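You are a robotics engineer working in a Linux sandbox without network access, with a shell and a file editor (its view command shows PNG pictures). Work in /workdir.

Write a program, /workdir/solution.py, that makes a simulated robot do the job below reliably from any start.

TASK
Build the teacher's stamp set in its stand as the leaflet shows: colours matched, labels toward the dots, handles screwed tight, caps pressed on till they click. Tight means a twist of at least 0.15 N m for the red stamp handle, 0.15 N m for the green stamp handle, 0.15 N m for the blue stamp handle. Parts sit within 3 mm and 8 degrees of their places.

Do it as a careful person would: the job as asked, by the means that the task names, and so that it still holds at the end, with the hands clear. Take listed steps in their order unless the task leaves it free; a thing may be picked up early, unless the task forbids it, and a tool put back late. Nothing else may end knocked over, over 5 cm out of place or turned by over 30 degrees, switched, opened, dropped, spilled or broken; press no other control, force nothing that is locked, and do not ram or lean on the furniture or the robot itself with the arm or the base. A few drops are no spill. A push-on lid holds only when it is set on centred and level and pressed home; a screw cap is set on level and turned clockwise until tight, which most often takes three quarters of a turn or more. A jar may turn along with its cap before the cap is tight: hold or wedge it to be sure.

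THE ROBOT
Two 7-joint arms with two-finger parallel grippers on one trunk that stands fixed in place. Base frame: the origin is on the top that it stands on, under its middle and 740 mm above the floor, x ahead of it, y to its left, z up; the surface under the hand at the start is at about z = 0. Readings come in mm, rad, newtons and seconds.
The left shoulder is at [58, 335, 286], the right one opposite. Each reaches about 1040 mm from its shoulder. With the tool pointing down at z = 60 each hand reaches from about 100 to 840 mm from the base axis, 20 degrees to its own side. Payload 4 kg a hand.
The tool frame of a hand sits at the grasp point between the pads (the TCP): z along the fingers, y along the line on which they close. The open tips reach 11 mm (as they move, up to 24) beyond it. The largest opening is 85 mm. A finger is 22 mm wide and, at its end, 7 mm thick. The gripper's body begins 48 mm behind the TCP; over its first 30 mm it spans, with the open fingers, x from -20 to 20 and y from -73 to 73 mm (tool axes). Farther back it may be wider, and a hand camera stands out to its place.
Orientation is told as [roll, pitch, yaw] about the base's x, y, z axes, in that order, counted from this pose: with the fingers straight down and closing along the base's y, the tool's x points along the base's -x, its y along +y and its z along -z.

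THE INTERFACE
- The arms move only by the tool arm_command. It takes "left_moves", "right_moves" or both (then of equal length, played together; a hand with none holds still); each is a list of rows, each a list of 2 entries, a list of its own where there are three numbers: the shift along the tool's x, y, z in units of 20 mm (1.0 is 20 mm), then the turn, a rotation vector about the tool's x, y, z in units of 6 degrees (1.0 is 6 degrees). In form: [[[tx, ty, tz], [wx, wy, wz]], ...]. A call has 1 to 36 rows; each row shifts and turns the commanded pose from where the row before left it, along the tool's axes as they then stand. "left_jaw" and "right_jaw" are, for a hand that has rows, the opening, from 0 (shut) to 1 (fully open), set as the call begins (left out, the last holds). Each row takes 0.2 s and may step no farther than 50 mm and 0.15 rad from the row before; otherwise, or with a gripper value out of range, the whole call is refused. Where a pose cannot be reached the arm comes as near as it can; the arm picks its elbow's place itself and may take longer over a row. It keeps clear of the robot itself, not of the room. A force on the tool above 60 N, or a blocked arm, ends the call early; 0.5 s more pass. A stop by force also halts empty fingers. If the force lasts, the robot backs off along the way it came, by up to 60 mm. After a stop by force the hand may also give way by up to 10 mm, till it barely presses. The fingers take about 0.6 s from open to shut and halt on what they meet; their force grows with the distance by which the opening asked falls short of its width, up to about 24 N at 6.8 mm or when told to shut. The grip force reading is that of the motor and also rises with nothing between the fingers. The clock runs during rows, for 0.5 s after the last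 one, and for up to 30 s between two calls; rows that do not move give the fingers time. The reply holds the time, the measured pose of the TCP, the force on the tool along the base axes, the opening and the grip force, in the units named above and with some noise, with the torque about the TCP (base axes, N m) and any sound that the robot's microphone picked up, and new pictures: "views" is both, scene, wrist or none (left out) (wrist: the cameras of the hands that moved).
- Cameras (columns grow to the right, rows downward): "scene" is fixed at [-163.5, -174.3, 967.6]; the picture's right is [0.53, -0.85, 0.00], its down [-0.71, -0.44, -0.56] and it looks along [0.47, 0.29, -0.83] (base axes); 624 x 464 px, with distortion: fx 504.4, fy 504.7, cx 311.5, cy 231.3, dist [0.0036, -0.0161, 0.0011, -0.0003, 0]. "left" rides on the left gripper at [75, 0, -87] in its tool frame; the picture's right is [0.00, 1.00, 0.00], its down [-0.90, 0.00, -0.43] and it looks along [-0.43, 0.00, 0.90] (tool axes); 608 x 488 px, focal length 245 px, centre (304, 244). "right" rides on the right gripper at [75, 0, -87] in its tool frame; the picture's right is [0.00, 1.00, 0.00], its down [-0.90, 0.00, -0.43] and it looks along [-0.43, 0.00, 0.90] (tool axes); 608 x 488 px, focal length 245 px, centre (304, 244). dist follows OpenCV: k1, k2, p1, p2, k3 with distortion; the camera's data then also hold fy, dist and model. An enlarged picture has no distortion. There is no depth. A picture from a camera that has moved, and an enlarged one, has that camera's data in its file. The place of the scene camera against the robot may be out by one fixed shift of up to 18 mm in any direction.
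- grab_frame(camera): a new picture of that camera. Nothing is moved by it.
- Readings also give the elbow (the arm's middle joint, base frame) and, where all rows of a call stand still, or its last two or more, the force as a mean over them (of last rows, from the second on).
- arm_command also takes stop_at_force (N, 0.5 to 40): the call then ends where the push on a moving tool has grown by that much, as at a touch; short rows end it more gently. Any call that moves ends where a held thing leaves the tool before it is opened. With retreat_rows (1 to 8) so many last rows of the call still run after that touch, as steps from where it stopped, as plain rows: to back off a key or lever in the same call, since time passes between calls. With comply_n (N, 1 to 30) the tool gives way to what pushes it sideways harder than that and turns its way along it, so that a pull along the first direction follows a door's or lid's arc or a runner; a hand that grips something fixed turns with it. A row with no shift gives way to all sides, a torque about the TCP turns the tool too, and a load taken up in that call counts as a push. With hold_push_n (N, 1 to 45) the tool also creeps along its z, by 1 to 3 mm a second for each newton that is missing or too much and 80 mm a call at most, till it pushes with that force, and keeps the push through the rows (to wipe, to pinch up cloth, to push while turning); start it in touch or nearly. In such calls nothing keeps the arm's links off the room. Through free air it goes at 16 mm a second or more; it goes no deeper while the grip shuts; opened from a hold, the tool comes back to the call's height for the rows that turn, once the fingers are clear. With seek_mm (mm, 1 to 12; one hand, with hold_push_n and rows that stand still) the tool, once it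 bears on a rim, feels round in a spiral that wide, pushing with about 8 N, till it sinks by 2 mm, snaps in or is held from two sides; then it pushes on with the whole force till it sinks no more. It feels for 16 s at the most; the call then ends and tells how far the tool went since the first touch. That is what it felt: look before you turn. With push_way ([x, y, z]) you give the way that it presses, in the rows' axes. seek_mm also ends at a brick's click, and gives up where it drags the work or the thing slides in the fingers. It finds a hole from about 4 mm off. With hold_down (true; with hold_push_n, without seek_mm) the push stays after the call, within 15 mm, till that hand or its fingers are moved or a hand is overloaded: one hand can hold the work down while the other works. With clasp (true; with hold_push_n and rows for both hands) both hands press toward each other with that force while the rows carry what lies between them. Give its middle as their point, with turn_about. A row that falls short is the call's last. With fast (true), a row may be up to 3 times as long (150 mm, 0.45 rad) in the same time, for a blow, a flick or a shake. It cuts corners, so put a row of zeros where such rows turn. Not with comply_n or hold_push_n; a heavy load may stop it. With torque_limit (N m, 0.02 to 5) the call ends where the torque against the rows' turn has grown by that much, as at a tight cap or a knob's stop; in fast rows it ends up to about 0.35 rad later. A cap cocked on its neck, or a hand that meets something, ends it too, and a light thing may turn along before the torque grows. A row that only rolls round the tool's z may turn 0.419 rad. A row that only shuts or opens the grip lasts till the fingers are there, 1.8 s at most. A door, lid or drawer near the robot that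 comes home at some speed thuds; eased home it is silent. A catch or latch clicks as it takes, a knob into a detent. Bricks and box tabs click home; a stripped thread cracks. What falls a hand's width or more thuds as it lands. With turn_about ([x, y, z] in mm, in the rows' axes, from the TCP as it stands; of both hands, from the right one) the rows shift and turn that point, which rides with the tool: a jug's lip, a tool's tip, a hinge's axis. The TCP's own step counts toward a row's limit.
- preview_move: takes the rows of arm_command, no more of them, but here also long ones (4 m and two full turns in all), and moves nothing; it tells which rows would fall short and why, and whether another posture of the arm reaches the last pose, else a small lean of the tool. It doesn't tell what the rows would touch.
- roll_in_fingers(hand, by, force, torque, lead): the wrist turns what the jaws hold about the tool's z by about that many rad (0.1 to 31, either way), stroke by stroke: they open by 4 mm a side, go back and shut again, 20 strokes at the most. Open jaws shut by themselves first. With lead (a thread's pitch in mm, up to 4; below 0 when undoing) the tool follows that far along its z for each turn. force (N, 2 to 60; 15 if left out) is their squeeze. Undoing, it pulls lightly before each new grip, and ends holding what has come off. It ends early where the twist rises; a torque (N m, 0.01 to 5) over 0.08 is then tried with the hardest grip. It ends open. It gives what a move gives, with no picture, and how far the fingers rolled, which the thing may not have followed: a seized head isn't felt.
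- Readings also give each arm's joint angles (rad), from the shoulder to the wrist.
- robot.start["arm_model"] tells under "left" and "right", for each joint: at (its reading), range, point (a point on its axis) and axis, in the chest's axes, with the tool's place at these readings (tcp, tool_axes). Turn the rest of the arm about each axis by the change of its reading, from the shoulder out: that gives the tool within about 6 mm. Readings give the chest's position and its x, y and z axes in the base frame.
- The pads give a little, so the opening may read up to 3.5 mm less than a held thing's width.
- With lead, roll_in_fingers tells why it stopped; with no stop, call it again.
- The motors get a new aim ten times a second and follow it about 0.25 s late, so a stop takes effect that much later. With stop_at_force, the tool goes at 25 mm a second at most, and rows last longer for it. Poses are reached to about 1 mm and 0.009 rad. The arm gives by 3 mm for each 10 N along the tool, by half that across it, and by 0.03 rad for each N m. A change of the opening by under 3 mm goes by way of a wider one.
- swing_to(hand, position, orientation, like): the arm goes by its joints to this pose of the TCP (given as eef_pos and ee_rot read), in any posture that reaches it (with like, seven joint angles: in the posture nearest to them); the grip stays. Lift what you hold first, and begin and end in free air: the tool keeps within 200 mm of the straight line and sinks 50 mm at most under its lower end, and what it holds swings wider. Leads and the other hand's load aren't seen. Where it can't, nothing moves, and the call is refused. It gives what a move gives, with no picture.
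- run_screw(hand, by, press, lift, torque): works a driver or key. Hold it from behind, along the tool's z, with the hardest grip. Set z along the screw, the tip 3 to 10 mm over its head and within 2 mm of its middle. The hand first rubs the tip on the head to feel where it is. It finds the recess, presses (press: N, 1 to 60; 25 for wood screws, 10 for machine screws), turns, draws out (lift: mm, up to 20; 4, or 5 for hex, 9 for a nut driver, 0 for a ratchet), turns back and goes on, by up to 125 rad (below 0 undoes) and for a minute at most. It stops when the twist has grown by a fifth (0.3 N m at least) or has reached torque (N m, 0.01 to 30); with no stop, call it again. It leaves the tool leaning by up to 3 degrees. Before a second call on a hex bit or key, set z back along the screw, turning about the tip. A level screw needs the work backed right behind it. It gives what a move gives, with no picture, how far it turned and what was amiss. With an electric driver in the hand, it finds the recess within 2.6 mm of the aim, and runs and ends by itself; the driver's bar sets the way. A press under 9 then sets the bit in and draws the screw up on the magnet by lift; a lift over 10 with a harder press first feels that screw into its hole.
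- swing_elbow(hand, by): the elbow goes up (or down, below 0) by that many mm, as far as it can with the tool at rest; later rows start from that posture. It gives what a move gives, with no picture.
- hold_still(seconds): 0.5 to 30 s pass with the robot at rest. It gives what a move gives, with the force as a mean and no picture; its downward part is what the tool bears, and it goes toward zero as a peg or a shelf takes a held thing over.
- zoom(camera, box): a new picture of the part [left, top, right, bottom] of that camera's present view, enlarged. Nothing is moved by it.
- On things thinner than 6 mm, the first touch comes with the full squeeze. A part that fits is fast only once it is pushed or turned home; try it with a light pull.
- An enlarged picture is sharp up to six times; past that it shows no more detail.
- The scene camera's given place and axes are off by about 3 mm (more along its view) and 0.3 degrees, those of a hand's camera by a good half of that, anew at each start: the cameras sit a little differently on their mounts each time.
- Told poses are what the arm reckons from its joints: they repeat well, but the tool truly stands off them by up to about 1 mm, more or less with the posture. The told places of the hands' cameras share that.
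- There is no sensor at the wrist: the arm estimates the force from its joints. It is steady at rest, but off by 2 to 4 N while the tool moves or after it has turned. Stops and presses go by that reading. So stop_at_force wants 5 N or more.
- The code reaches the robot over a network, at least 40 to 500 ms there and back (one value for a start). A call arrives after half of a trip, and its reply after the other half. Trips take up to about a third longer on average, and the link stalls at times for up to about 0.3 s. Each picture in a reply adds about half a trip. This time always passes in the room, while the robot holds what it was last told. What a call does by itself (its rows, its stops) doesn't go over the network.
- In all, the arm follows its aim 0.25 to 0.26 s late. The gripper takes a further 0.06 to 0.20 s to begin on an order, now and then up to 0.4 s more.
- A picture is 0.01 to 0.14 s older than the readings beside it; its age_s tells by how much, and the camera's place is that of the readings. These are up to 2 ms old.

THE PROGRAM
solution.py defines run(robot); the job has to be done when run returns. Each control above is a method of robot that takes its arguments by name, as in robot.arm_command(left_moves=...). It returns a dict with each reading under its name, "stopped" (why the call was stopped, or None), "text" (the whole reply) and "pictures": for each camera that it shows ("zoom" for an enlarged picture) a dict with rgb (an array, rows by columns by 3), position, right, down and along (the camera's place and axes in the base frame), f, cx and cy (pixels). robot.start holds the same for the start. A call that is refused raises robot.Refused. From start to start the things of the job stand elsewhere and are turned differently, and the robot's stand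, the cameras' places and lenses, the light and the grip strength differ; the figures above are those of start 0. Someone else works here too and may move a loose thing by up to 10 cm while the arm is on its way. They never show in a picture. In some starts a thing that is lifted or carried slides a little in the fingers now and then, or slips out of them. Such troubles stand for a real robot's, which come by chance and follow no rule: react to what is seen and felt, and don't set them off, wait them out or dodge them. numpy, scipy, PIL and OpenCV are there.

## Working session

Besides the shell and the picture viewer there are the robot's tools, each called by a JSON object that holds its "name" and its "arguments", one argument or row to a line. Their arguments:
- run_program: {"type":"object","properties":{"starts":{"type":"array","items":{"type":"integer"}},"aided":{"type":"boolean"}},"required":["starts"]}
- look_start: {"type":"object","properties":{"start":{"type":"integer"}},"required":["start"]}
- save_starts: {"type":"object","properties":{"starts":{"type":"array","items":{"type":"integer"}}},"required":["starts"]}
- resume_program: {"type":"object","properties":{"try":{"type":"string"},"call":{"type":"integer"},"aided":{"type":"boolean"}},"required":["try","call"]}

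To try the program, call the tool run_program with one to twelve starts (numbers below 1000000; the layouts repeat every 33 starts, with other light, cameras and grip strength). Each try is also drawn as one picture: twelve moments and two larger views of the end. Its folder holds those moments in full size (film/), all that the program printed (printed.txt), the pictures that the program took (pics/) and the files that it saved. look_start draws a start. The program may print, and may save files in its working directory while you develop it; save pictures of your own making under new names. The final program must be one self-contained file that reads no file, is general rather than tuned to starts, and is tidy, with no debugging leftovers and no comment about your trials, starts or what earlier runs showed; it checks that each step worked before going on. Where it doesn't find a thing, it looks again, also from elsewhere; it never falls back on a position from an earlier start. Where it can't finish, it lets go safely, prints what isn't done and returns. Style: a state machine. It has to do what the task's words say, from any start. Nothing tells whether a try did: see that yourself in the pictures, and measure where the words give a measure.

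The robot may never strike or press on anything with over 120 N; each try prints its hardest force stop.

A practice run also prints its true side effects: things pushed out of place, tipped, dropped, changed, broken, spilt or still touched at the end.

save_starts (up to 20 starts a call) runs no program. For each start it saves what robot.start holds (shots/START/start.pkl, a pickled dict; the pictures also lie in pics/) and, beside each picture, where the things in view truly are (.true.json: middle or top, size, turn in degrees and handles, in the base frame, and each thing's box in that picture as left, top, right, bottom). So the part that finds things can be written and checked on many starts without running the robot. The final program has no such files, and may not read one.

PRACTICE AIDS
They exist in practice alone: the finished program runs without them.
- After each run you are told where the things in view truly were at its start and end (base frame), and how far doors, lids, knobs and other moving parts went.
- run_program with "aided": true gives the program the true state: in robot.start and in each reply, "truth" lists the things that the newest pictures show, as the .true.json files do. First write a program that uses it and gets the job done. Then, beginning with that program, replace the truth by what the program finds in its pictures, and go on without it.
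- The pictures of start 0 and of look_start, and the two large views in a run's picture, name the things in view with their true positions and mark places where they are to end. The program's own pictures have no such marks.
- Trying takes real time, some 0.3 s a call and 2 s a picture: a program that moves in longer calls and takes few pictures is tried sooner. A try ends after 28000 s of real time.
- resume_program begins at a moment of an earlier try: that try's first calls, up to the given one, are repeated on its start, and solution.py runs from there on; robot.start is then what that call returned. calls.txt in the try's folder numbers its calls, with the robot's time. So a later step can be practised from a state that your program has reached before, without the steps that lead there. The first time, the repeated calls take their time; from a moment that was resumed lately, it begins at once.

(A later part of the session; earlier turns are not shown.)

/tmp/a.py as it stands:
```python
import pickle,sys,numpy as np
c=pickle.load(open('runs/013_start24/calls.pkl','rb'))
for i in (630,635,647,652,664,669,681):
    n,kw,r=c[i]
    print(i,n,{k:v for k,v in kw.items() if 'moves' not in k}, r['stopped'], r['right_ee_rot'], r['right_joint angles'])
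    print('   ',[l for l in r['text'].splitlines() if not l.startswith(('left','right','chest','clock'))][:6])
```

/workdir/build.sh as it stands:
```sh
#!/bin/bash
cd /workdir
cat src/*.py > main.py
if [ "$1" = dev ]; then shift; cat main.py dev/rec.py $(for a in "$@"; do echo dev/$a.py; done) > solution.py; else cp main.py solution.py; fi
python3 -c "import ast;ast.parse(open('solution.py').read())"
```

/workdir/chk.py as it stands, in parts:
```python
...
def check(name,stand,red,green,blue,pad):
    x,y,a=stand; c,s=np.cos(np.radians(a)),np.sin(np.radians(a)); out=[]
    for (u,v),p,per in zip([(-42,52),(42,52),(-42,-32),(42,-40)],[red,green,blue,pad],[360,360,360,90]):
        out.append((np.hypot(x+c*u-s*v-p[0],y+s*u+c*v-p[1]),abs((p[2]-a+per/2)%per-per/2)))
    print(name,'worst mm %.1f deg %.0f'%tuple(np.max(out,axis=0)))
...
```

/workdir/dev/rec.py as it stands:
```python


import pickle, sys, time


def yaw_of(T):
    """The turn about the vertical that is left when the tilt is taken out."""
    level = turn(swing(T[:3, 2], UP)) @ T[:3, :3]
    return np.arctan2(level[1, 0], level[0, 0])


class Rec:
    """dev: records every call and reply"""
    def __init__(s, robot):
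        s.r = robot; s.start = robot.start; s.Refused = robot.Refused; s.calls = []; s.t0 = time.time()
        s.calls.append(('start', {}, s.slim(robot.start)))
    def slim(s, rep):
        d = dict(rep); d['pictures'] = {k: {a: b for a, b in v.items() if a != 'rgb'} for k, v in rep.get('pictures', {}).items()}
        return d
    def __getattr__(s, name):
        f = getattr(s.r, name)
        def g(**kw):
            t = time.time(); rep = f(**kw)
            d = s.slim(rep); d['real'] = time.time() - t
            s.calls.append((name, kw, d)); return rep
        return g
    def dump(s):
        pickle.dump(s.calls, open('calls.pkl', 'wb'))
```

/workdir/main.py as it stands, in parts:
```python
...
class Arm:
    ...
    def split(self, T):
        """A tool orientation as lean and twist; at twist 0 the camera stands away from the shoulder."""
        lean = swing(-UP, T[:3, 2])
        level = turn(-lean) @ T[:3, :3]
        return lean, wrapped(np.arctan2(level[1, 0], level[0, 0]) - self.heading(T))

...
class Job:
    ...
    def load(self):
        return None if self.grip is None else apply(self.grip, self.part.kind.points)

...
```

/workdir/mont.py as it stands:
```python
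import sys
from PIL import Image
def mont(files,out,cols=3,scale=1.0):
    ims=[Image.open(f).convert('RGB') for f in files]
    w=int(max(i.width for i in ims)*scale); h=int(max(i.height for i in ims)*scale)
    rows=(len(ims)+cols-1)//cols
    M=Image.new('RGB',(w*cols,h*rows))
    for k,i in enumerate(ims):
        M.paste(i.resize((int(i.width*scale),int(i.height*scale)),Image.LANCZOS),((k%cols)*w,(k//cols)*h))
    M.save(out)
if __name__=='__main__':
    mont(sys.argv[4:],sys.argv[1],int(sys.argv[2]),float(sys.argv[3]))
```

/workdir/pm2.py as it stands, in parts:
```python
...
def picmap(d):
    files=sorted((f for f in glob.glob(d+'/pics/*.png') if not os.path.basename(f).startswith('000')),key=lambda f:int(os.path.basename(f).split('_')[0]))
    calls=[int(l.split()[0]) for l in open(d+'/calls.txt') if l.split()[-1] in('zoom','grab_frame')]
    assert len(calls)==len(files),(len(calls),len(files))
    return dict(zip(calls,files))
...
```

```bash
cd /workdir && ./build.sh && cmp main.py solution.py && rm -rf src_v8 && cp -r src src_v8 && cp solution.py v/solution_v8.py && awk 'length>120' solution.py | wc -l && python3 -m pyflakes solution.py 2>&1 | head -5; for s in 542356 4939 909886 1015 216054 87554 242976 321717 319425 528532 670742 577019; do echo -n "$s:$((s%33)) "; done; df -h /workdir | tail -1
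```

```text
0
python3.13: No module named pyflakes
542356:1 4939:22 909886:10 1015:25 216054:3 87554:5 242976:30 321717:0 319425:18 528532:4 670742:17 577019:14 /dev/vda        252G  9.4G   72G  12% /
```

{"name": "run_program", "arguments": {
  "starts": [542356,4939,909886,1015,216054,87554,242976,321717,319425,528532,670742,577019],
  "aided": false
}}

```text
start 542356: the program ran to its end; ended at 1745 s after 960 calls; force stops 0; side effects: none; picture: runs/027_start542356/film.png
truly, at the start (base frame, mm): stamp stand middle [324.0, 125.0, 15.0], turned 91.0 degrees; red stamp die middle [295.0, -220.0, 25.0], turned -84.0 degrees; red stamp mount middle [404.0, -188.0, 14.0], turned 100.0 degrees; green stamp die middle [184.0, -222.0, 21.0], turned 154.0 degrees; green stamp mount middle [122.0, -65.0, 10.0], turned -69.0 degrees; blue stamp die middle [428.0, -116.0, 25.0], turned -69.0 degrees; blue stamp mount middle [437.0, -21.0, 10.0], turned -43.0 degrees; small ink pad middle [274.0, 369.0, 19.0], turned 121.0 degrees; red stamp handle middle [472.0, 250.0, 16.0], turned 112.0 degrees; red picture cap middle [197.0, 307.0, 6.0], turned 89.0 degrees; green stamp handle middle [377.0, 254.0, 34.0], turned 45.0 degrees; green picture cap middle [444.0, 313.0, 11.0], turned 127.0 degrees; blue stamp handle middle [527.0, 468.0, 26.0], turned -61.0 degrees; blue picture cap middle [142.0, 161.0, 6.0], turned -124.0 degrees; stamp set leaflet middle [590.0, 110.0, 133.0], turned -90.0 degrees; handle board middle [338.0, 337.0, 10.0], turned -81.0 degrees
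truly, at the end (base frame, mm): stamp stand middle [323.0, 126.0, 15.0], turned 90.0 degrees; red stamp mount middle [272.0, 83.0, 43.0], turned 90.0 degrees; green stamp mount middle [272.0, 169.0, 43.0], turned 90.0 degrees; blue stamp mount middle [355.0, 84.0, 43.0], turned 90.0 degrees; small ink pad middle [364.0, 169.0, 33.0], turned 90.0 degrees; red stamp handle middle [272.0, 84.0, 79.0], turned 126.0 degrees; red picture cap middle [272.0, 84.0, 105.0], turned 154.0 degrees; green stamp handle middle [271.0, 169.0, 79.0], turned 99.0 degrees; green picture cap middle [271.0, 169.0, 105.0], turned 74.0 degrees; blue stamp handle middle [356.0, 84.0, 79.0], turned 161.0 degrees; blue picture cap middle [356.0, 84.0, 105.0], turned -153.0 degrees; blue printed t-shirt middle [415.0, -387.0, 37.0], its own corners (two of the hem, then the upper outer ends) [[335.0, -395.0, 6.0], [408.0, -378.0, 5.0], [461.0, -487.0, 5.0], [359.0, -317.0, 5.0]], the middle of its top edge [507.0, -411.0, 6.0], 20% lying open; shirt tub middle [420.0, -400.0, 45.0], turned -90.0 degrees; die tray middle [356.0, -165.0, 6.0], turned 0.0 degrees; handle board middle [338.0, 337.0, 10.0], turned -81.0 degrees
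The stamp set is built.

start 4939: the program ran to its end; ended at 1420 s after 714 calls; force stops 0; side effects: none; picture: runs/027_start4939/film.png
truly, at the start (base frame, mm): stamp stand middle [174.0, -171.0, 15.0], turned -89.0 degrees; red stamp die middle [234.0, -462.0, 25.0], turned 104.0 degrees; red stamp mount middle [161.0, -379.0, 14.0], turned -90.0 degrees; green stamp die middle [321.0, -256.0, 21.0], turned -122.0 degrees; green stamp mount middle [161.0, -450.0, 14.0], turned -82.0 degrees; blue stamp die middle [457.0, -472.0, 21.0], turned -116.0 degrees; blue stamp mount middle [309.0, -145.0, 10.0], turned 178.0 degrees; small ink pad middle [354.0, 61.0, 17.0], turned 170.0 degrees; red stamp handle middle [333.0, 153.0, 34.0], turned 107.0 degrees; red picture cap middle [312.0, 254.0, 6.0], turned -115.0 degrees; green stamp handle middle [417.0, 165.0, 26.0], turned 57.0 degrees; green picture cap middle [159.0, 155.0, 14.0], turned 31.0 degrees; blue stamp handle middle [283.0, 12.0, 34.0], turned 143.0 degrees; blue picture cap middle [194.0, -42.0, 6.0], turned -139.0 degrees; stamp set leaflet middle [490.0, -140.0, 133.0], turned -90.0 degrees; handle board middle [250.0, 100.0, 10.0], turned -90.0 degrees
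truly, at the end (base frame, mm): stamp stand middle [174.0, -171.0, 15.0], turned -89.0 degrees; red stamp mount middle [225.0, -128.0, 43.0], turned -89.0 degrees; green stamp mount middle [227.0, -211.0, 43.0], turned -89.0 degrees; blue stamp mount middle [142.0, -130.0, 43.0], turned -89.0 degrees; small ink pad middle [135.0, -213.0, 33.0], turned 91.0 degrees; red stamp handle middle [225.0, -128.0, 79.0], turned 30.0 degrees; red picture cap middle [225.0, -128.0, 105.0], turned -86.0 degrees; green stamp handle middle [227.0, -211.0, 79.0], turned -23.0 degrees; green picture cap middle [227.0, -211.0, 105.0], turned -35.0 degrees; blue stamp handle middle [141.0, -129.0, 79.0], turned 75.0 degrees; blue picture cap middle [141.0, -129.0, 105.0], turned -174.0 degrees; stamp set leaflet middle [490.0, -140.0, 133.0], turned -90.0 degrees; die tray middle [255.0, -414.0, 6.0], turned 0.0 degrees
truly, parts that move: copier power switch turns from 0 (shut) to 50 (open) degrees: 50 at the start, 50 to 50 on the way, 50 at the end
The stamp set is built.

start 909886: the program ran to its end; ended at 1767 s after 1014 calls; force stops 0; side effects: none; picture: runs/027_start909886/film.png
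truly, at the start (base frame, mm): stamp stand middle [433.0, 53.0, 15.0], turned 18.0 degrees; red stamp die middle [750.0, -98.0, 21.0], turned -47.0 degrees; red stamp mount middle [582.0, 95.0, 10.0], turned 165.0 degrees; green stamp die middle [667.0, 28.0, 25.0], turned 38.0 degrees; green stamp mount middle [724.0, 255.0, 10.0], turned -72.0 degrees; blue stamp die middle [394.0, -157.0, 21.0], turned 126.0 degrees; blue stamp mount middle [588.0, -33.0, 10.0], turned 81.0 degrees; small ink pad middle [310.0, -127.0, 11.0], turned 156.0 degrees; red stamp handle middle [180.0, -15.0, 34.0], turned 22.0 degrees; red picture cap middle [239.0, -115.0, 6.0], turned -2.0 degrees; green stamp handle middle [278.0, -57.0, 26.0], turned -161.0 degrees; green picture cap middle [162.0, 259.0, 6.0], turned 157.0 degrees; blue stamp handle middle [195.0, -96.0, 26.0], turned 172.0 degrees; blue picture cap middle [63.0, 151.0, 6.0], turned -104.0 degrees; stamp set leaflet middle [440.0, 290.0, 133.0], turned 0.0 degrees; handle board middle [200.0, 50.0, 10.0], turned 0.0 degrees
truly, at the end (base frame, mm): stamp stand middle [433.0, 53.0, 15.0], turned 18.0 degrees; red stamp mount middle [377.0, 90.0, 43.0], turned 18.0 degrees; green stamp mount middle [457.0, 116.0, 43.0], turned 18.0 degrees; blue stamp mount middle [404.0, 10.0, 43.0], turned 18.0 degrees; small ink pad middle [485.0, 28.0, 33.0], turned -72.0 degrees; red stamp handle middle [377.0, 89.0, 79.0], turned 52.0 degrees; red picture cap middle [377.0, 89.0, 105.0], turned -44.0 degrees; green stamp handle middle [457.0, 116.0, 79.0], turned 129.0 degrees; green picture cap middle [457.0, 116.0, 105.0], turned -145.0 degrees; blue stamp handle middle [403.0, 10.0, 79.0], turned -130.0 degrees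; blue picture cap middle [403.0, 10.0, 105.0], turned 121.0 degrees; stamp set leaflet middle [440.0, 290.0, 133.0], turned 0.0 degrees
truly, parts that move: copier power switch turns from 0 (shut) to 50 (open) degrees: 50 at the start, 50 to 50 on the way, 50 at the end
The stamp set is built.

start 1015: the program ran to its end; ended at 1054 s after 565 calls; force stops 0; side effects: none; picture: runs/027_start1015/film.png
truly, at the start (base frame, mm): stamp stand middle [330.0, 185.0, 15.0], turned -90.0 degrees; red stamp die middle [304.0, 61.0, 21.0], turned -53.0 degrees; red stamp mount middle [552.0, -104.0, 10.0], turned 131.0 degrees; green stamp die middle [453.0, 219.0, 21.0], turned 169.0 degrees; green stamp mount middle [205.0, 31.0, 10.0], turned 22.0 degrees; blue stamp die middle [417.0, -109.0, 25.0], turned 101.0 degrees; blue stamp mount middle [396.0, 38.0, 10.0], turned 108.0 degrees; small ink pad middle [247.0, 448.0, 17.0], turned -90.0 degrees; red stamp handle middle [525.0, 416.0, 26.0], turned 31.0 degrees; red picture cap middle [315.0, 561.0, 6.0], turned -70.0 degrees; green stamp handle middle [426.0, 410.0, 34.0], turned -156.0 degrees; green picture cap middle [459.0, 92.0, 6.0], turned 110.0 degrees; blue stamp handle middle [377.0, 531.0, 26.0], turned -105.0 degrees; blue picture cap middle [309.0, 477.0, 14.0], turned 24.0 degrees; die tray middle [355.0, -115.0, 6.0], turned 0.0 degrees; stamp set leaflet middle [602.0, 167.0, 133.0], turned -90.0 degrees
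truly, at the end (base frame, mm): stamp stand middle [330.0, 185.0, 15.0], turned -90.0 degrees; red stamp mount middle [382.0, 226.0, 43.0], turned -89.0 degrees; green stamp die middle [382.0, 143.0, 43.0], turned 91.0 degrees; green stamp mount middle [382.0, 143.0, 43.0], turned -89.0 degrees; blue stamp die middle [298.0, 228.0, 43.0], turned 91.0 degrees; blue stamp mount middle [298.0, 228.0, 43.0], turned -89.0 degrees; small ink pad middle [290.0, 143.0, 33.0], turned 180.0 degrees; red stamp handle middle [382.0, 227.0, 79.0], turned 60.0 degrees; red picture cap middle [382.0, 227.0, 105.0], turned -80.0 degrees; green stamp handle middle [382.0, 143.0, 79.0], turned 26.0 degrees; green picture cap middle [382.0, 143.0, 105.0], turned 112.0 degrees; blue stamp handle middle [298.0, 228.0, 79.0], turned 137.0 degrees; blue picture cap middle [298.0, 228.0, 105.0], turned -69.0 degrees; blue printed t-shirt middle [415.0, -337.0, 37.0], its own corners (two of the hem, then the upper outer ends) [[335.0, -345.0, 6.0], [408.0, -328.0, 5.0], [461.0, -437.0, 5.0], [359.0, -267.0, 5.0]], the middle of its top edge [507.0, -361.0, 6.0], 20% lying open; shirt tub middle [420.0, -350.0, 45.0], turned -90.0 degrees; handle board middle [350.0, 400.0, 10.0], turned -90.0 degrees
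The stamp set is built.

start 216054: the program ran to its end; ended at 1588 s after 806 calls; force stops 0; side effects: none; picture: runs/027_start216054/film.png
truly, at the start (base frame, mm): stamp stand middle [276.0, 207.0, 15.0], turned -91.0 degrees; red stamp die middle [155.0, -152.0, 21.0], turned 86.0 degrees; red stamp mount middle [485.0, -84.0, 10.0], turned 3.0 degrees; green stamp die middle [285.0, 64.0, 21.0], turned -81.0 degrees; green stamp mount middle [246.0, -118.0, 14.0], turned 37.0 degrees; blue stamp die middle [248.0, -49.0, 25.0], turned 46.0 degrees; blue stamp mount middle [341.0, 72.0, 10.0], turned 94.0 degrees; red stamp handle middle [187.0, 368.0, 26.0], turned -140.0 degrees; red picture cap middle [88.0, 254.0, 6.0], turned 5.0 degrees; green stamp handle middle [421.0, 371.0, 14.0], turned -91.0 degrees; green picture cap middle [174.0, 451.0, 6.0], turned 99.0 degrees; blue stamp handle middle [264.0, 593.0, 26.0], turned -20.0 degrees; blue picture cap middle [357.0, 622.0, 6.0], turned -136.0 degrees; die tray middle [299.0, -72.0, 6.0], turned 1.0 degrees; handle board middle [300.0, 450.0, 10.0], turned -90.0 degrees; stamp set leaflet middle [546.0, 231.0, 133.0], turned -89.0 degrees
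truly, at the end (base frame, mm): stamp stand middle [276.0, 204.0, 15.0], turned -91.0 degrees; red stamp mount middle [328.0, 246.0, 43.0], turned -91.0 degrees; green stamp mount middle [327.0, 162.0, 43.0], turned -91.0 degrees; blue stamp mount middle [244.0, 248.0, 43.0], turned -91.0 degrees; small ink pad middle [234.0, 162.0, 33.0], turned 89.0 degrees; red stamp handle middle [328.0, 245.0, 79.0], turned -164.0 degrees; red picture cap middle [328.0, 245.0, 105.0], turned 85.0 degrees; green stamp handle middle [327.0, 161.0, 79.0], turned 168.0 degrees; green picture cap middle [327.0, 161.0, 105.0], turned 80.0 degrees; blue stamp handle middle [244.0, 247.0, 79.0], turned -95.0 degrees; blue picture cap middle [244.0, 247.0, 105.0], turned 53.0 degrees; blue printed t-shirt middle [365.0, -287.0, 37.0], its own corners (two of the hem, then the upper outer ends) [[285.0, -295.0, 6.0], [358.0, -278.0, 5.0], [411.0, -387.0, 5.0], [309.0, -217.0, 5.0]], the middle of its top edge [457.0, -311.0, 6.0], 20% lying open; shirt tub middle [370.0, -300.0, 45.0], turned -90.0 degrees; handle board middle [300.0, 450.0, 10.0], turned -90.0 degrees; stamp set leaflet middle [546.0, 231.0, 133.0], turned -89.0 degrees; copier power switch middle [808.0, 510.0, 185.0], turned to 50.0 degrees (shut 0.0, open 50.0)
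truly, parts that move: copier power switch turns from 0 (shut) to 50 (open) degrees: 50 at the start, 50 to 50 on the way, 50 at the end
The stamp set is built.

start 87554: the program ran to its end; ended at 1232 s after 655 calls; force stops 0; side effects: none; picture: runs/027_start87554/film.png
truly, at the start (base frame, mm): stamp stand middle [415.0, 7.0, 15.0], turned 1.0 degrees; red stamp die middle [770.0, 229.0, 21.0], turned -89.0 degrees; red stamp mount middle [581.0, -78.0, 10.0], turned -36.0 degrees; green stamp die middle [562.0, 42.0, 21.0], turned 111.0 degrees; green stamp mount middle [669.0, -149.0, 10.0], turned -70.0 degrees; blue stamp die middle [666.0, 18.0, 25.0], turned 27.0 degrees; blue stamp mount middle [548.0, 124.0, 10.0], turned -104.0 degrees; small ink pad middle [91.0, 232.0, 11.0], turned -22.0 degrees; red stamp handle middle [278.0, 51.0, 34.0], turned -23.0 degrees; red picture cap middle [221.0, 77.0, 14.0], turned 149.0 degrees; green stamp handle middle [264.0, -4.0, 34.0], turned -31.0 degrees; green picture cap middle [255.0, -116.0, 6.0], turned -123.0 degrees; blue stamp handle middle [87.0, -5.0, 16.0], turned 89.0 degrees; blue picture cap middle [189.0, -116.0, 6.0], turned -76.0 degrees; stamp set leaflet middle [469.0, 291.0, 133.0], turned 0.0 degrees; handle board middle [211.0, 38.0, 10.0], turned -1.0 degrees
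truly, at the end (base frame, mm): stamp stand middle [414.0, 7.0, 15.0], turned 1.0 degrees; red stamp mount middle [372.0, 58.0, 43.0], turned 1.0 degrees; green stamp mount middle [456.0, 58.0, 43.0], turned 2.0 degrees; blue stamp mount middle [374.0, -26.0, 43.0], turned 1.0 degrees; small ink pad middle [456.0, -33.0, 33.0], turned -179.0 degrees; red stamp handle middle [372.0, 58.0, 79.0], turned -15.0 degrees; red picture cap middle [372.0, 58.0, 105.0], turned 91.0 degrees; green stamp handle middle [456.0, 59.0, 79.0], turned -147.0 degrees; green picture cap middle [456.0, 59.0, 105.0], turned -167.0 degrees; blue stamp handle middle [373.0, -26.0, 79.0], turned -5.0 degrees; blue picture cap middle [373.0, -26.0, 105.0], turned -13.0 degrees; stamp set leaflet middle [469.0, 291.0, 133.0], turned 0.0 degrees
truly, parts that move: copier power switch turns from 0 (shut) to 50 (open) degrees: 50 at the start, 50 to 50 on the way, 50 at the end
The stamp set is built.

start 242976: the program ran to its end; ended at 1369 s after 697 calls; force stops 0; side effects: none; picture: runs/027_start242976/film.png
truly, at the start (base frame, mm): stamp stand middle [330.0, 285.0, 15.0], turned -90.0 degrees; red stamp die middle [507.0, -91.0, 21.0], turned 11.0 degrees; red stamp mount middle [183.0, 63.0, 10.0], turned 37.0 degrees; green stamp die middle [387.0, 12.0, 25.0], turned -60.0 degrees; green stamp mount middle [377.0, 139.0, 10.0], turned -81.0 degrees; blue stamp die middle [244.0, 140.0, 21.0], turned 49.0 degrees; blue stamp mount middle [532.0, -27.0, 10.0], turned 71.0 degrees; small ink pad middle [239.0, 528.0, 16.0], turned 32.0 degrees; red stamp handle middle [308.0, 383.0, 28.0], turned 2.0 degrees; red picture cap middle [185.0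, 452.0, 6.0], turned -77.0 degrees; green stamp handle middle [349.0, 667.0, 26.0], turned 98.0 degrees; green picture cap middle [420.0, 607.0, 11.0], turned -84.0 degrees; blue stamp handle middle [456.0, 403.0, 26.0], turned 76.0 degrees; blue picture cap middle [452.0, 300.0, 6.0], turned 98.0 degrees; die tray middle [355.0, -15.0, 6.0], turned 0.0 degrees; handle board middle [350.0, 500.0, 10.0], turned -90.0 degrees
truly, at the end (base frame, mm): stamp stand middle [328.0, 286.0, 15.0], turned -89.0 degrees; red stamp mount middle [380.0, 328.0, 43.0], turned -89.0 degrees; green stamp mount middle [381.0, 246.0, 43.0], turned -88.0 degrees; blue stamp mount middle [295.0, 327.0, 43.0], turned -88.0 degrees; small ink pad middle [290.0, 244.0, 33.0], turned 1.0 degrees; red stamp handle middle [379.0, 329.0, 79.0], turned -46.0 degrees; red picture cap middle [379.0, 329.0, 105.0], turned -180.0 degrees; green stamp handle middle [381.0, 246.0, 79.0], turned -31.0 degrees; green picture cap middle [381.0, 246.0, 105.0], turned 169.0 degrees; blue stamp handle middle [296.0, 328.0, 79.0], turned -45.0 degrees; blue picture cap middle [296.0, 328.0, 105.0], turned 71.0 degrees; blue printed t-shirt middle [414.0, -241.0, 37.0], its own corners (two of the hem, then the upper outer ends) [[333.0, -247.0, 6.0], [407.0, -232.0, 5.0], [458.0, -341.0, 5.0], [359.0, -170.0, 5.0]], the middle of its top edge [506.0, -267.0, 6.0], 20% lying open; shirt tub middle [419.0, -253.0, 45.0], turned -91.0 degrees; handle board middle [350.0, 500.0, 10.0], turned -90.0 degrees
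The stamp set is built.

start 321717: the program ran to its end; ended at 1320 s after 657 calls; force stops 0; side effects: none; picture: runs/027_start321717/film.png
truly, at the start (base frame, mm): stamp stand middle [311.0, 146.0, 15.0], turned -110.0 degrees; red stamp die middle [348.0, 305.0, 21.0], turned -8.0 degrees; red stamp mount middle [211.0, -40.0, 14.0], turned -112.0 degrees; green stamp die middle [153.0, 69.0, 21.0], turned -109.0 degrees; green stamp mount middle [124.0, -131.0, 10.0], turned -150.0 degrees; blue stamp die middle [103.0, -17.0, 21.0], turned 176.0 degrees; blue stamp mount middle [492.0, -144.0, 10.0], turned -159.0 degrees; small ink pad middle [201.0, 441.0, 18.0], turned 29.0 degrees; red stamp handle middle [312.0, 407.0, 34.0], turned 16.0 degrees; red picture cap middle [508.0, 449.0, 6.0], turned -9.0 degrees; green stamp handle middle [272.0, 305.0, 26.0], turned 0.0 degrees; green picture cap middle [525.0, 536.0, 6.0], turned 136.0 degrees; blue stamp handle middle [194.0, 616.0, 26.0], turned -119.0 degrees; blue picture cap middle [206.0, 336.0, 6.0], turned 123.0 degrees; handle board middle [300.0, 450.0, 10.0], turned -90.0 degrees; die tray middle [305.0, -65.0, 6.0], turned 0.0 degrees
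truly, at the end (base frame, mm): stamp stand middle [312.0, 146.0, 15.0], turned -111.0 degrees; red stamp mount middle [376.0, 165.0, 43.0], turned -110.0 degrees; green stamp mount middle [346.0, 87.0, 43.0], turned -110.0 degrees; blue stamp mount middle [298.0, 195.0, 43.0], turned -111.0 degrees; small ink pad middle [259.0, 120.0, 33.0], turned -21.0 degrees; red stamp handle middle [376.0, 166.0, 79.0], turned -57.0 degrees; red picture cap middle [376.0, 166.0, 105.0], turned 14.0 degrees; green stamp handle middle [346.0, 87.0, 79.0], turned -87.0 degrees; green picture cap middle [346.0, 87.0, 105.0], turned 79.0 degrees; blue stamp handle middle [298.0, 196.0, 79.0], turned -147.0 degrees; blue picture cap middle [298.0, 196.0, 105.0], turned 136.0 degrees; blue printed t-shirt middle [365.0, -287.0, 37.0], its own corners (two of the hem, then the upper outer ends) [[285.0, -295.0, 6.0], [358.0, -279.0, 5.0], [411.0, -387.0, 5.0], [309.0, -217.0, 5.0]], the middle of its top edge [457.0, -311.0, 6.0], 20% lying open; shirt tub middle [370.0, -300.0, 45.0], turned -90.0 degrees; handle board middle [300.0, 450.0, 10.0], turned -90.0 degrees; copier power switch middle [808.0, 510.0, 185.0], turned to 50.0 degrees (shut 0.0, open 50.0); stamp set leaflet middle [550.0, 196.0, 133.0], turned -89.0 degrees
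truly, parts that move: copier power switch turns from 0 (shut) to 50 (open) degrees: 50 at the start, 50 to 50 on the way, 50 at the end
The stamp set is built.

start 319425: the program ran to its end; ended at 1308 s after 662 calls; force stops 0; side effects: none; picture: runs/027_start319425/film.png
truly, at the start (base frame, mm): stamp stand middle [415.0, 30.0, 15.0], turned 0.0 degrees; red stamp die middle [759.0, 56.0, 25.0], turned 105.0 degrees; red stamp mount middle [773.0, -189.0, 10.0], turned -115.0 degrees; green stamp die middle [724.0, 258.0, 21.0], turned 133.0 degrees; green stamp mount middle [565.0, -141.0, 10.0], turned 17.0 degrees; blue stamp die middle [576.0, 37.0, 21.0], turned -96.0 degrees; blue stamp mount middle [566.0, -37.0, 10.0], turned -56.0 degrees; small ink pad middle [225.0, 38.0, 19.0], turned 105.0 degrees; red stamp handle middle [272.0, -126.0, 26.0], turned 27.0 degrees; red picture cap middle [187.0, -88.0, 6.0], turned -9.0 degrees; green stamp handle middle [334.0, -205.0, 26.0], turned -87.0 degrees; green picture cap middle [29.0, 136.0, 6.0], turned 173.0 degrees; blue stamp handle middle [211.0, 138.0, 34.0], turned -87.0 degrees; blue picture cap middle [305.0, 7.0, 12.0], turned -92.0 degrees; stamp set leaflet middle [454.0, 297.0, 133.0], turned -1.0 degrees; handle board middle [200.0, 50.0, 10.0], turned 0.0 degrees
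truly, at the end (base frame, mm): stamp stand middle [415.0, 25.0, 15.0], turned 0.0 degrees; red stamp mount middle [373.0, 78.0, 43.0], turned 0.0 degrees; green stamp mount middle [457.0, 78.0, 43.0], turned 0.0 degrees; blue stamp mount middle [374.0, -7.0, 43.0], turned 0.0 degrees; small ink pad middle [456.0, -15.0, 33.0], turned 180.0 degrees; red stamp handle middle [373.0, 78.0, 79.0], turned 3.0 degrees; red picture cap middle [373.0, 78.0, 105.0], turned 13.0 degrees; green stamp handle middle [457.0, 78.0, 79.0], turned -105.0 degrees; green picture cap middle [457.0, 78.0, 105.0], turned 122.0 degrees; blue stamp handle middle [373.0, -6.0, 79.0], turned -76.0 degrees; blue picture cap middle [373.0, -6.0, 105.0], turned -55.0 degrees; stamp set leaflet middle [454.0, 297.0, 133.0], turned -1.0 degrees
truly, parts that move: copier power switch turns from 0 (shut) to 50 (open) degrees: 50 at the start, 50 to 50 on the way, 50 at the end
The stamp set is built.

start 528532: the program ran to its end; ended at 1259 s after 638 calls; force stops 0; side effects: none; picture: runs/027_start528532/film.png
truly, at the start (base frame, mm): stamp stand middle [323.0, 211.0, 15.0], turned 9.0 degrees; red stamp die middle [148.0, 54.0, 21.0], turned 155.0 degrees; red stamp mount middle [499.0, -117.0, 10.0], turned -125.0 degrees; green stamp die middle [164.0, 142.0, 21.0], turned 29.0 degrees; green stamp mount middle [398.0, 54.0, 10.0], turned 123.0 degrees; blue stamp die middle [88.0, -105.0, 21.0], turned -161.0 degrees; blue stamp mount middle [316.0, 66.0, 10.0], turned -137.0 degrees; small ink pad middle [179.0, 307.0, 11.0], turned 115.0 degrees; red stamp handle middle [154.0, 234.0, 26.0], turned 112.0 degrees; red picture cap middle [370.0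, 408.0, 14.0], turned -68.0 degrees; green stamp handle middle [462.0, 583.0, 26.0], turned 100.0 degrees; green picture cap middle [176.0, 451.0, 6.0], turned -58.0 degrees; blue stamp handle middle [366.0, 620.0, 26.0], turned 31.0 degrees; blue picture cap middle [283.0, 583.0, 6.0], turned 87.0 degrees; handle board middle [300.0, 450.0, 10.0], turned -90.0 degrees; stamp set leaflet middle [545.0, 199.0, 133.0], turned -91.0 degrees
truly, at the end (base frame, mm): stamp stand middle [324.0, 207.0, 15.0], turned 8.0 degrees; red stamp mount middle [275.0, 252.0, 43.0], turned 8.0 degrees; green stamp mount middle [358.0, 265.0, 43.0], turned 9.0 degrees; blue stamp mount middle [288.0, 170.0, 43.0], turned 9.0 degrees; small ink pad middle [372.0, 173.0, 33.0], turned -82.0 degrees; red stamp handle middle [275.0, 252.0, 79.0], turned 155.0 degrees; red picture cap middle [275.0, 252.0, 105.0], turned -113.0 degrees; green stamp handle middle [358.0, 265.0, 79.0], turned -17.0 degrees; green picture cap middle [358.0, 265.0, 105.0], turned -61.0 degrees; blue stamp handle middle [288.0, 169.0, 79.0], turned -105.0 degrees; blue picture cap middle [288.0, 169.0, 105.0], turned -73.0 degrees; blue printed t-shirt middle [365.0, -287.0, 37.0], its own corners (two of the hem, then the upper outer ends) [[285.0, -295.0, 6.0], [358.0, -279.0, 5.0], [411.0, -387.0, 5.0], [309.0, -217.0, 5.0]], the middle of its top edge [457.0, -311.0, 6.0], 20% lying open; shirt tub middle [370.0, -300.0, 45.0], turned -90.0 degrees; handle board middle [300.0, 450.0, 10.0], turned -90.0 degrees; stamp set leaflet middle [545.0, 199.0, 133.0], turned -91.0 degrees; copier power switch middle [808.0, 510.0, 185.0], turned to 50.0 degrees (shut 0.0, open 50.0)
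truly, parts that move: copier power switch turns from 0 (shut) to 50 (open) degrees: 50 at the start, 50 to 50 on the way, 50 at the end
The stamp set is built.

start 670742: the program ran to its end; ended at 1244 s after 663 calls; force stops 0; side effects: none; picture: runs/027_start670742/film.png
truly, at the start (base frame, mm): stamp stand middle [252.0, 89.0, 15.0], turned 179.0 degrees; red stamp die middle [398.0, -8.0, 21.0], turned -43.0 degrees; red stamp mount middle [312.0, -188.0, 14.0], turned -152.0 degrees; green stamp die middle [389.0, 152.0, 21.0], turned 91.0 degrees; green stamp mount middle [492.0, -242.0, 10.0], turned 18.0 degrees; blue stamp die middle [200.0, -37.0, 21.0], turned -152.0 degrees; blue stamp mount middle [232.0, -126.0, 14.0], turned -144.0 degrees; small ink pad middle [225.0, 316.0, 19.0], turned 27.0 degrees; red stamp handle middle [287.0, 492.0, 26.0], turned 119.0 degrees; red picture cap middle [455.0, 463.0, 6.0], turned 53.0 degrees; green stamp handle middle [236.0, 232.0, 26.0], turned -98.0 degrees; green picture cap middle [461.0, 349.0, 6.0], turned 81.0 degrees; blue stamp handle middle [189.0, 429.0, 26.0], turned -125.0 degrees; blue picture cap middle [409.0, 299.0, 6.0], turned -91.0 degrees; stamp set leaflet middle [549.0, 96.0, 133.0], turned -90.0 degrees; die tray middle [305.0, -165.0, 6.0], turned 0.0 degrees
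truly, at the end (base frame, mm): stamp stand middle [253.0, 88.0, 15.0], turned 179.0 degrees; red stamp mount middle [294.0, 36.0, 43.0], turned 179.0 degrees; green stamp mount middle [209.0, 38.0, 43.0], turned 180.0 degrees; blue stamp mount middle [296.0, 119.0, 43.0], turned 179.0 degrees; small ink pad middle [211.0, 129.0, 33.0], turned -1.0 degrees; red stamp handle middle [294.0, 35.0, 79.0], turned 55.0 degrees; red picture cap middle [294.0, 35.0, 105.0], turned 11.0 degrees; green stamp handle middle [210.0, 38.0, 79.0], turned -153.0 degrees; green picture cap middle [210.0, 38.0, 105.0], turned -63.0 degrees; blue stamp handle middle [296.0, 120.0, 79.0], turned -62.0 degrees; blue picture cap middle [296.0, 120.0, 105.0], turned -31.0 degrees; blue printed t-shirt middle [365.0, -387.0, 37.0], its own corners (two of the hem, then the upper outer ends) [[285.0, -395.0, 6.0], [358.0, -379.0, 5.0], [411.0, -487.0, 5.0], [309.0, -317.0, 5.0]], the middle of its top edge [457.0, -411.0, 6.0], 20% lying open; shirt tub middle [370.0, -400.0, 45.0], turned -90.0 degrees; die tray middle [305.0, -165.0, 6.0], turned 0.0 degrees; handle board middle [300.0, 350.0, 10.0], turned -90.0 degrees
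truly, parts that move: yellow gift box back wall turns from 90 (shut) to 0 (open) degrees: -0 at the start, -0 to -0 on the way, -0 at the end; yellow gift box left back ear turns from 90 (shut) to 0 (open) degrees: 0 at the start, 0 to 0 on the way, 0 at the end; yellow gift box right lid wing turns from 90 (shut) to 0 (open) degrees: 0 at the start, 0 to 0 on the way, 0 at the end; yellow gift box lid turns from 90 (shut) to 0 (open) degrees: -0 at the start, -0 to -0 on the way, -0 at the end; yellow gift box right side turns from 90 (shut) to 0 (open) degrees: 0 at the start, 0 to 0 on the way, 0 at the end
The stamp set is built.

start 577019: the program ran to its end; ended at 1304 s after 668 calls; force stops 0; side effects: none; picture: runs/027_start577019/film.png
truly, at the start (base frame, mm): stamp stand middle [307.0, 187.0, 15.0], turned -91.0 degrees; red stamp die middle [261.0, -132.0, 25.0], turned -56.0 degrees; red stamp mount middle [143.0, -187.0, 10.0], turned -54.0 degrees; green stamp die middle [376.0, 40.0, 21.0], turned 94.0 degrees; blue stamp die middle [297.0, 15.0, 21.0], turned 36.0 degrees; blue stamp mount middle [203.0, 13.0, 10.0], turned 174.0 degrees; small ink pad middle [240.0, 356.0, 17.0], turned -126.0 degrees; red stamp handle middle [471.0, 328.0, 14.0], turned 71.0 degrees; red picture cap middle [367.0, 573.0, 6.0], turned -62.0 degrees; green stamp handle middle [523.0, 529.0, 26.0], turned -83.0 degrees; green picture cap middle [444.0, 467.0, 14.0], turned 91.0 degrees; blue stamp handle middle [395.0, 448.0, 34.0], turned 83.0 degrees; blue picture cap middle [454.0, 418.0, 11.0], turned -118.0 degrees; handle board middle [350.0, 400.0, 10.0], turned -90.0 degrees; stamp set leaflet middle [597.0, 149.0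, 133.0], turned -90.0 degrees; die tray middle [355.0, -115.0, 6.0], turned 0.0 degrees
truly, at the end (base frame, mm): stamp stand middle [309.0, 181.0, 15.0], turned -89.0 degrees; red stamp mount middle [359.0, 225.0, 43.0], turned -88.0 degrees; green stamp mount middle [362.0, 141.0, 43.0], turned -89.0 degrees; blue stamp mount middle [277.0, 223.0, 43.0], turned -89.0 degrees; small ink pad middle [269.0, 139.0, 33.0], turned -89.0 degrees; red stamp handle middle [360.0, 225.0, 79.0], turned -50.0 degrees; red picture cap middle [360.0, 225.0, 105.0], turned -141.0 degrees; green stamp handle middle [362.0, 141.0, 79.0], turned -120.0 degrees; green picture cap middle [362.0, 141.0, 105.0], turned -3.0 degrees; blue stamp handle middle [276.0, 223.0, 79.0], turned 98.0 degrees; blue picture cap middle [276.0, 223.0, 105.0], turned 116.0 degrees; blue printed t-shirt middle [415.0, -337.0, 37.0], its own corners (two of the hem, then the upper outer ends) [[335.0, -345.0, 6.0], [408.0, -329.0, 5.0], [461.0, -437.0, 5.0], [359.0, -267.0, 5.0]], the middle of its top edge [507.0, -361.0, 6.0], 20% lying open; shirt tub middle [420.0, -350.0, 45.0], turned -90.0 degrees; handle board middle [350.0, 400.0, 10.0], turned -90.0 degrees; die tray middle [355.0, -115.0, 6.0], turned 0.0 degrees
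The stamp set is built.
```

```bash
cd /workdir && cat chk.py; ls runs/027_start542356 | head; ls runs/027_start542356/film; head -30 runs/027_start542356/calls.txt | cut -c1-220; cat pm2.py
```

```text
import numpy as np
def check(name,stand,red,green,blue,pad):
    x,y,a=stand; c,s=np.cos(np.radians(a)),np.sin(np.radians(a)); out=[]
    for (u,v),p,per in zip([(-42,52),(42,52),(-42,-32),(42,-40)],[red,green,blue,pad],[360,360,360,90]):
        out.append((np.hypot(x+c*u-s*v-p[0],y+s*u+c*v-p[1]),abs((p[2]-a+per/2)%per-per/2)))
    print(name,'worst mm %.1f deg %.0f'%tuple(np.max(out,axis=0)))
if __name__=='__main__':
  for r in [(121071,(233,129,-91),(285,171,-90),(284,87,-91),(202,171,-91),(192,89,89)),
(412754,(412,71,171),(444,14,171),(361,27,171),(457,97,172),(377,118,-99)),
(898981,(426,-44,165),(452,-105,166),(370,-84,165),(473,-25,165),(396,6,-105)),
(796310,(152,-107,-8),(118,-50,-8),(201,-62,-8),(106,-134,-7),(188,-152,172)),
(518685,(515,18,-3),(477,73,-3),(560,68,-3),(471,-12,-2),(555,-24,177)),
(632147,(413,28,-1),(371,81,-1),(455,79,0),(370,-3,0),(455,-12,179)),
(290091,(415,29,0),(371,80,0),(456,81,1),(372,-4,1),(457,-10,1)),
(33227,(232,182,-90),(285,223,-91),(283,139,-90),(201,224,-90),(191,141,-90)),
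(900843,(414,31,1),(373,82,1),(455,84,1),(373,-2,2),(456,-8,-90)),
(714960,(200,61,-91),(251,103,-91),(251,18,-90),(168,104,-90),(159,20,179)),
(778609,(310,214,144),(313,148,145),(246,197,144),(362,215,145),(300,271,-126))]: check(*r)
calls.txt
film
film.png
pics
printed.txt
solution.py
00_0s.png
01_50s.png
02_92s.png
03_157s.png
04_261s.png
05_364s.png
06_566s.png
07_741s.png
08_1003s.png
09_1273s.png
10_1493s.png
11_1745s.png
1 1.2 s arm_command
2 2.0 s arm_command
3 2.1 s preview_move
4 7.8 s arm_command
5 7.9 s preview_move
6 9.1 s arm_command
7 11.3 s swing_elbow
8 12.6 s arm_command
9 13.5 s swing_elbow
10 14.7 s arm_command
11 15.6 s swing_elbow
12 16.8 s arm_command
13 17.7 s swing_elbow
14 18.9 s arm_command
15 19.8 s swing_elbow
16 21.0 s arm_command
17 21.9 s swing_elbow
18 23.1 s arm_command
19 24.1 s swing_elbow
20 25.3 s arm_command
21 26.2 s swing_elbow
22 27.4 s arm_command
23 29.4 s arm_command
24 36.6 s swing_to
25 36.7 s preview_move
26 40.3 s arm_command
27 40.4 s grab_frame
28 41.8 s arm_command
29 41.9 s grab_frame
30 43.2 s arm_command
"""pm2.py RUN out cols scale CALL... : montage by call number, from calls.txt"""
import glob,os,sys,json
from mont import mont
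def picmap(d):
    files=sorted((f for f in glob.glob(d+'/pics/*.png') if not os.path.basename(f).startswith('000')),key=lambda f:int(os.path.basename(f).split('_')[0]))
    calls=[int(l.split()[0]) for l in open(d+'/calls.txt') if l.split()[-1] in('zoom','grab_frame')]
    assert len(calls)==len(files),(len(calls),len(files))
    return dict(zip(calls,files))
if __name__=='__main__':
    m=picmap(sys.argv[1]); fs=[m[int(c)] for c in sys.argv[5:]]; mont(fs,sys.argv[2],int(sys.argv[3]),float(sys.argv[4]))
    for c,f in zip(sys.argv[5:],fs): print(c,json.load(open(f[:-3]+'json'))['position'],end='; ')
```

View /workdir/runs/027_start542356/film.png

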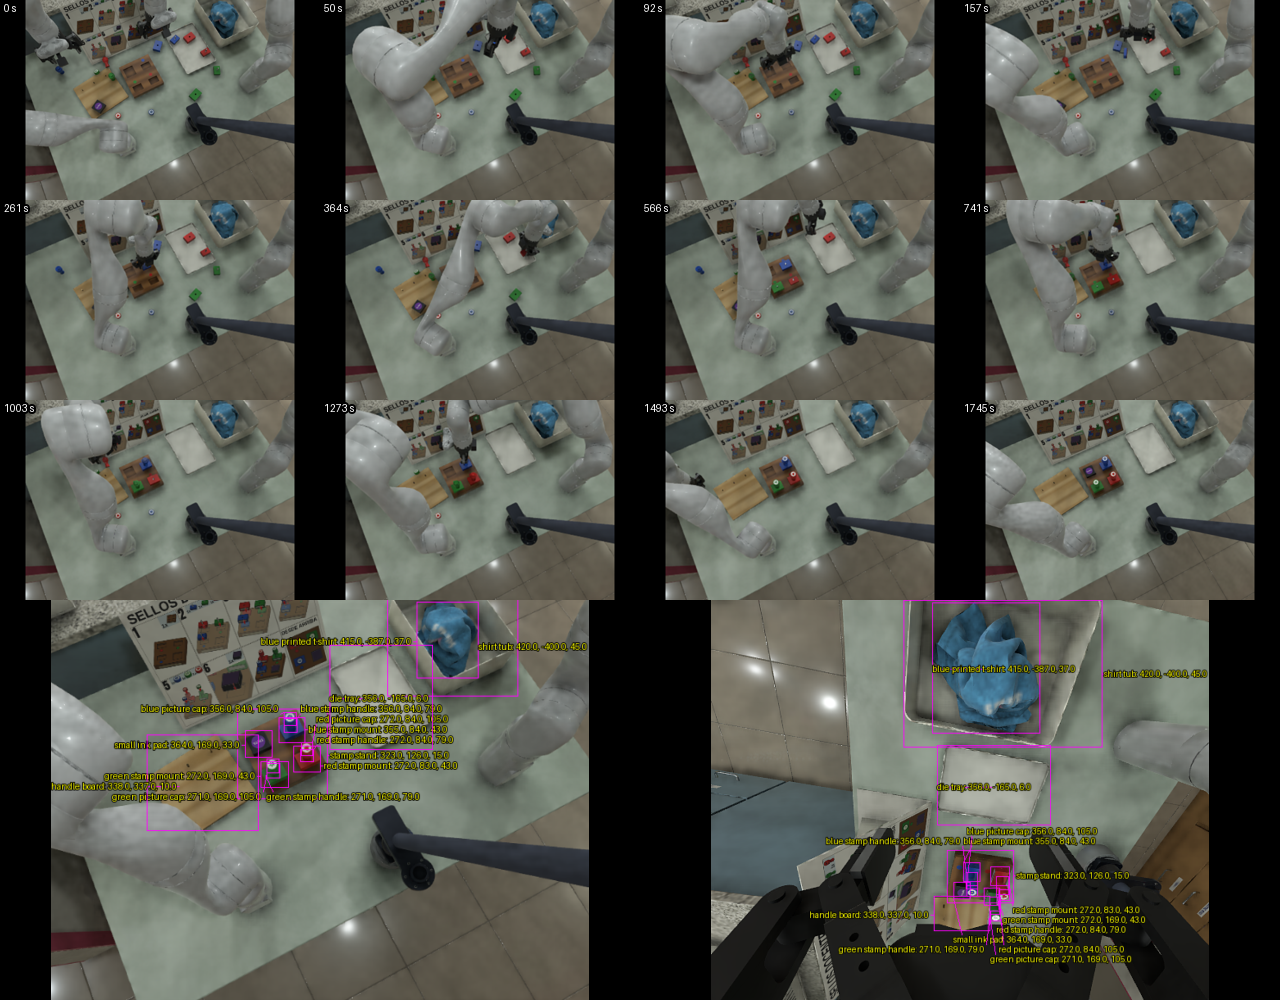

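```bash
cd /workdir && cat > chk27.py <<'E'
from chk import check
for r in [(542356,(323,126,90),(272,83,90),(272,169,90),(355,84,90),(364,169,90)),
(4939,(174,-171,-89),(225,-128,-89),(227,-211,-89),(142,-130,-89),(135,-213,91)),
(909886,(433,53,18),(377,90,18),(457,116,18),(404,10,18),(485,28,-72)),
(1015,(330,185,-90),(382,226,-89),(382,143,-89),(298,228,-89),(290,143,180)),
(216054,(276,204,-91),(328,246,-91),(327,162,-91),(244,248,-91),(234,162,89)),
(87554,(414,7,1),(372,58,1),(456,58,2),(374,-26,1),(456,-33,-179)),
(242976,(328,286,-89),(380,328,-89),(381,246,-88),(295,327,-88),(290,244,1)),
(321717,(312,146,-111),(376,165,-110),(346,87,-110),(298,195,-111),(259,120,-21)),
(319425,(415,25,0),(373,78,0),(457,78,0),(374,-7,0),(456,-15,180)),
(528532,(324,207,8),(275,252,8),(358,265,9),(288,170,9),(372,173,-82)),
(670742,(253,88,179),(294,36,179),(209,38,180),(296,119,179),(211,129,-1)),
(577019,(309,181,-89),(359,225,-88),(362,141,-89),(277,223,-89),(269,139,-89))]: check(*r)
E
python3 chk27.py
cat > sq.py <<'E'
"""sq.py RUN... : picture sequence of a plain run (F find triple, G grip, S whole frame, z other zoom, R roll)"""
import sys,json,numpy as np
from pm2 import picmap
for d in sys.argv[1:]:
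    m=picmap(d); calls=[(int(l.split()[0]),l.split()[-1]) for l in open(d+'/calls.txt')]
    name=dict(calls); seq=[]
    for c,n in calls:
        if n=='roll_in_fingers': seq.append((c,'R'))
        elif n=='grab_frame': seq.append((c,'S'))
        elif n=='zoom':
            j=json.load(open(m[c][:-3]+'json')); seq.append((c,'G' if j['f']<760 and j['f']>450 and abs(j['cx']-304)<70 and (244-j['cy'])/j['f']>0.0 and j['f']<700 and GT else 'z') if False else (c,('z',round(j['f']),round((304-j['cx'])/j['f'],2),round((244-j['cy'])/j['f'],2))))
    if len(sys.argv)==2: print([s for s in seq if s[1]!='S'][:40])
E
python3 sq.py runs/027_start542356
```

```text
542356 worst mm 1.4 deg 0
4939 worst mm 1.1 deg 0
909886 worst mm 1.1 deg 0
1015 worst mm 1.0 deg 1
216054 worst mm 1.6 deg 0
87554 worst mm 2.0 deg 1
242976 worst mm 1.4 deg 1
321717 worst mm 1.9 deg 1
319425 worst mm 1.0 deg 0
528532 worst mm 1.3 deg 1
670742 worst mm 1.7 deg 1
577019 worst mm 1.7 deg 1
[(90, ('z', 494, -0.0, -0.5)), (92, ('z', 555, 0.15, -0.26)), (94, ('z', 553, -0.15, -0.26)), (98, ('z', 905, 0.0, -0.03)), (109, ('z', 496, -0.0, -0.5)), (111, ('z', 558, 0.14, -0.26)), (113, ('z', 553, -0.15, -0.26)), (120, ('z', 996, -0.0, 0.07)), (126, ('z', 724, 0.0, 0.14)), (129, ('z', 715, 0.0, 0.15)), (141, ('z', 493, -0.0, -0.5)), (143, ('z', 553, 0.15, -0.25)), (145, ('z', 553, -0.15, -0.26)), (149, ('z', 898, 0.0, -0.03)), (155, ('z', 733, 0.0, 0.15)), (159, ('z', 740, 0.0, 0.15)), (170, ('z', 885, 0.0, 0.0)), (173, ('z', 492, 0.0, -0.5)), (175, ('z', 553, 0.15, -0.26)), (177, ('z', 553, -0.15, -0.26)), (181, ('z', 919, 0.0, -0.04)), (185, ('z', 494, 0.0, -0.5)), (187, ('z', 555, 0.15, -0.26)), (189, ('z', 553, -0.15, -0.26)), (193, ('z', 912, 0.0, -0.03)), (199, ('z', 733, 0.0, 0.15)), (203, ('z', 737, 0.0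, 0.16)), (214, ('z', 878, 0.01, 0.0)), (217, ('z', 491, -0.0, -0.5)), (219, ('z', 550, 0.15, -0.25)), (221, ('z', 553, -0.15, -0.26)), (230, ('z', 897, 0.0, -0.03)), (236, ('z', 737, 0.0, 0.14)), (242, ('z', 737, 0.0, 0.15)), (245, ('z', 730, 0.0, 0.15)), (255, ('z', 491, -0.0, -0.5)), (257, ('z', 553, 0.15, -0.26)), (259, ('z', 551, -0.16, -0.25)), (263, ('z', 930, 0.0, -0.04)), (269, ('z', 737, 0.0, 0.14))]
```

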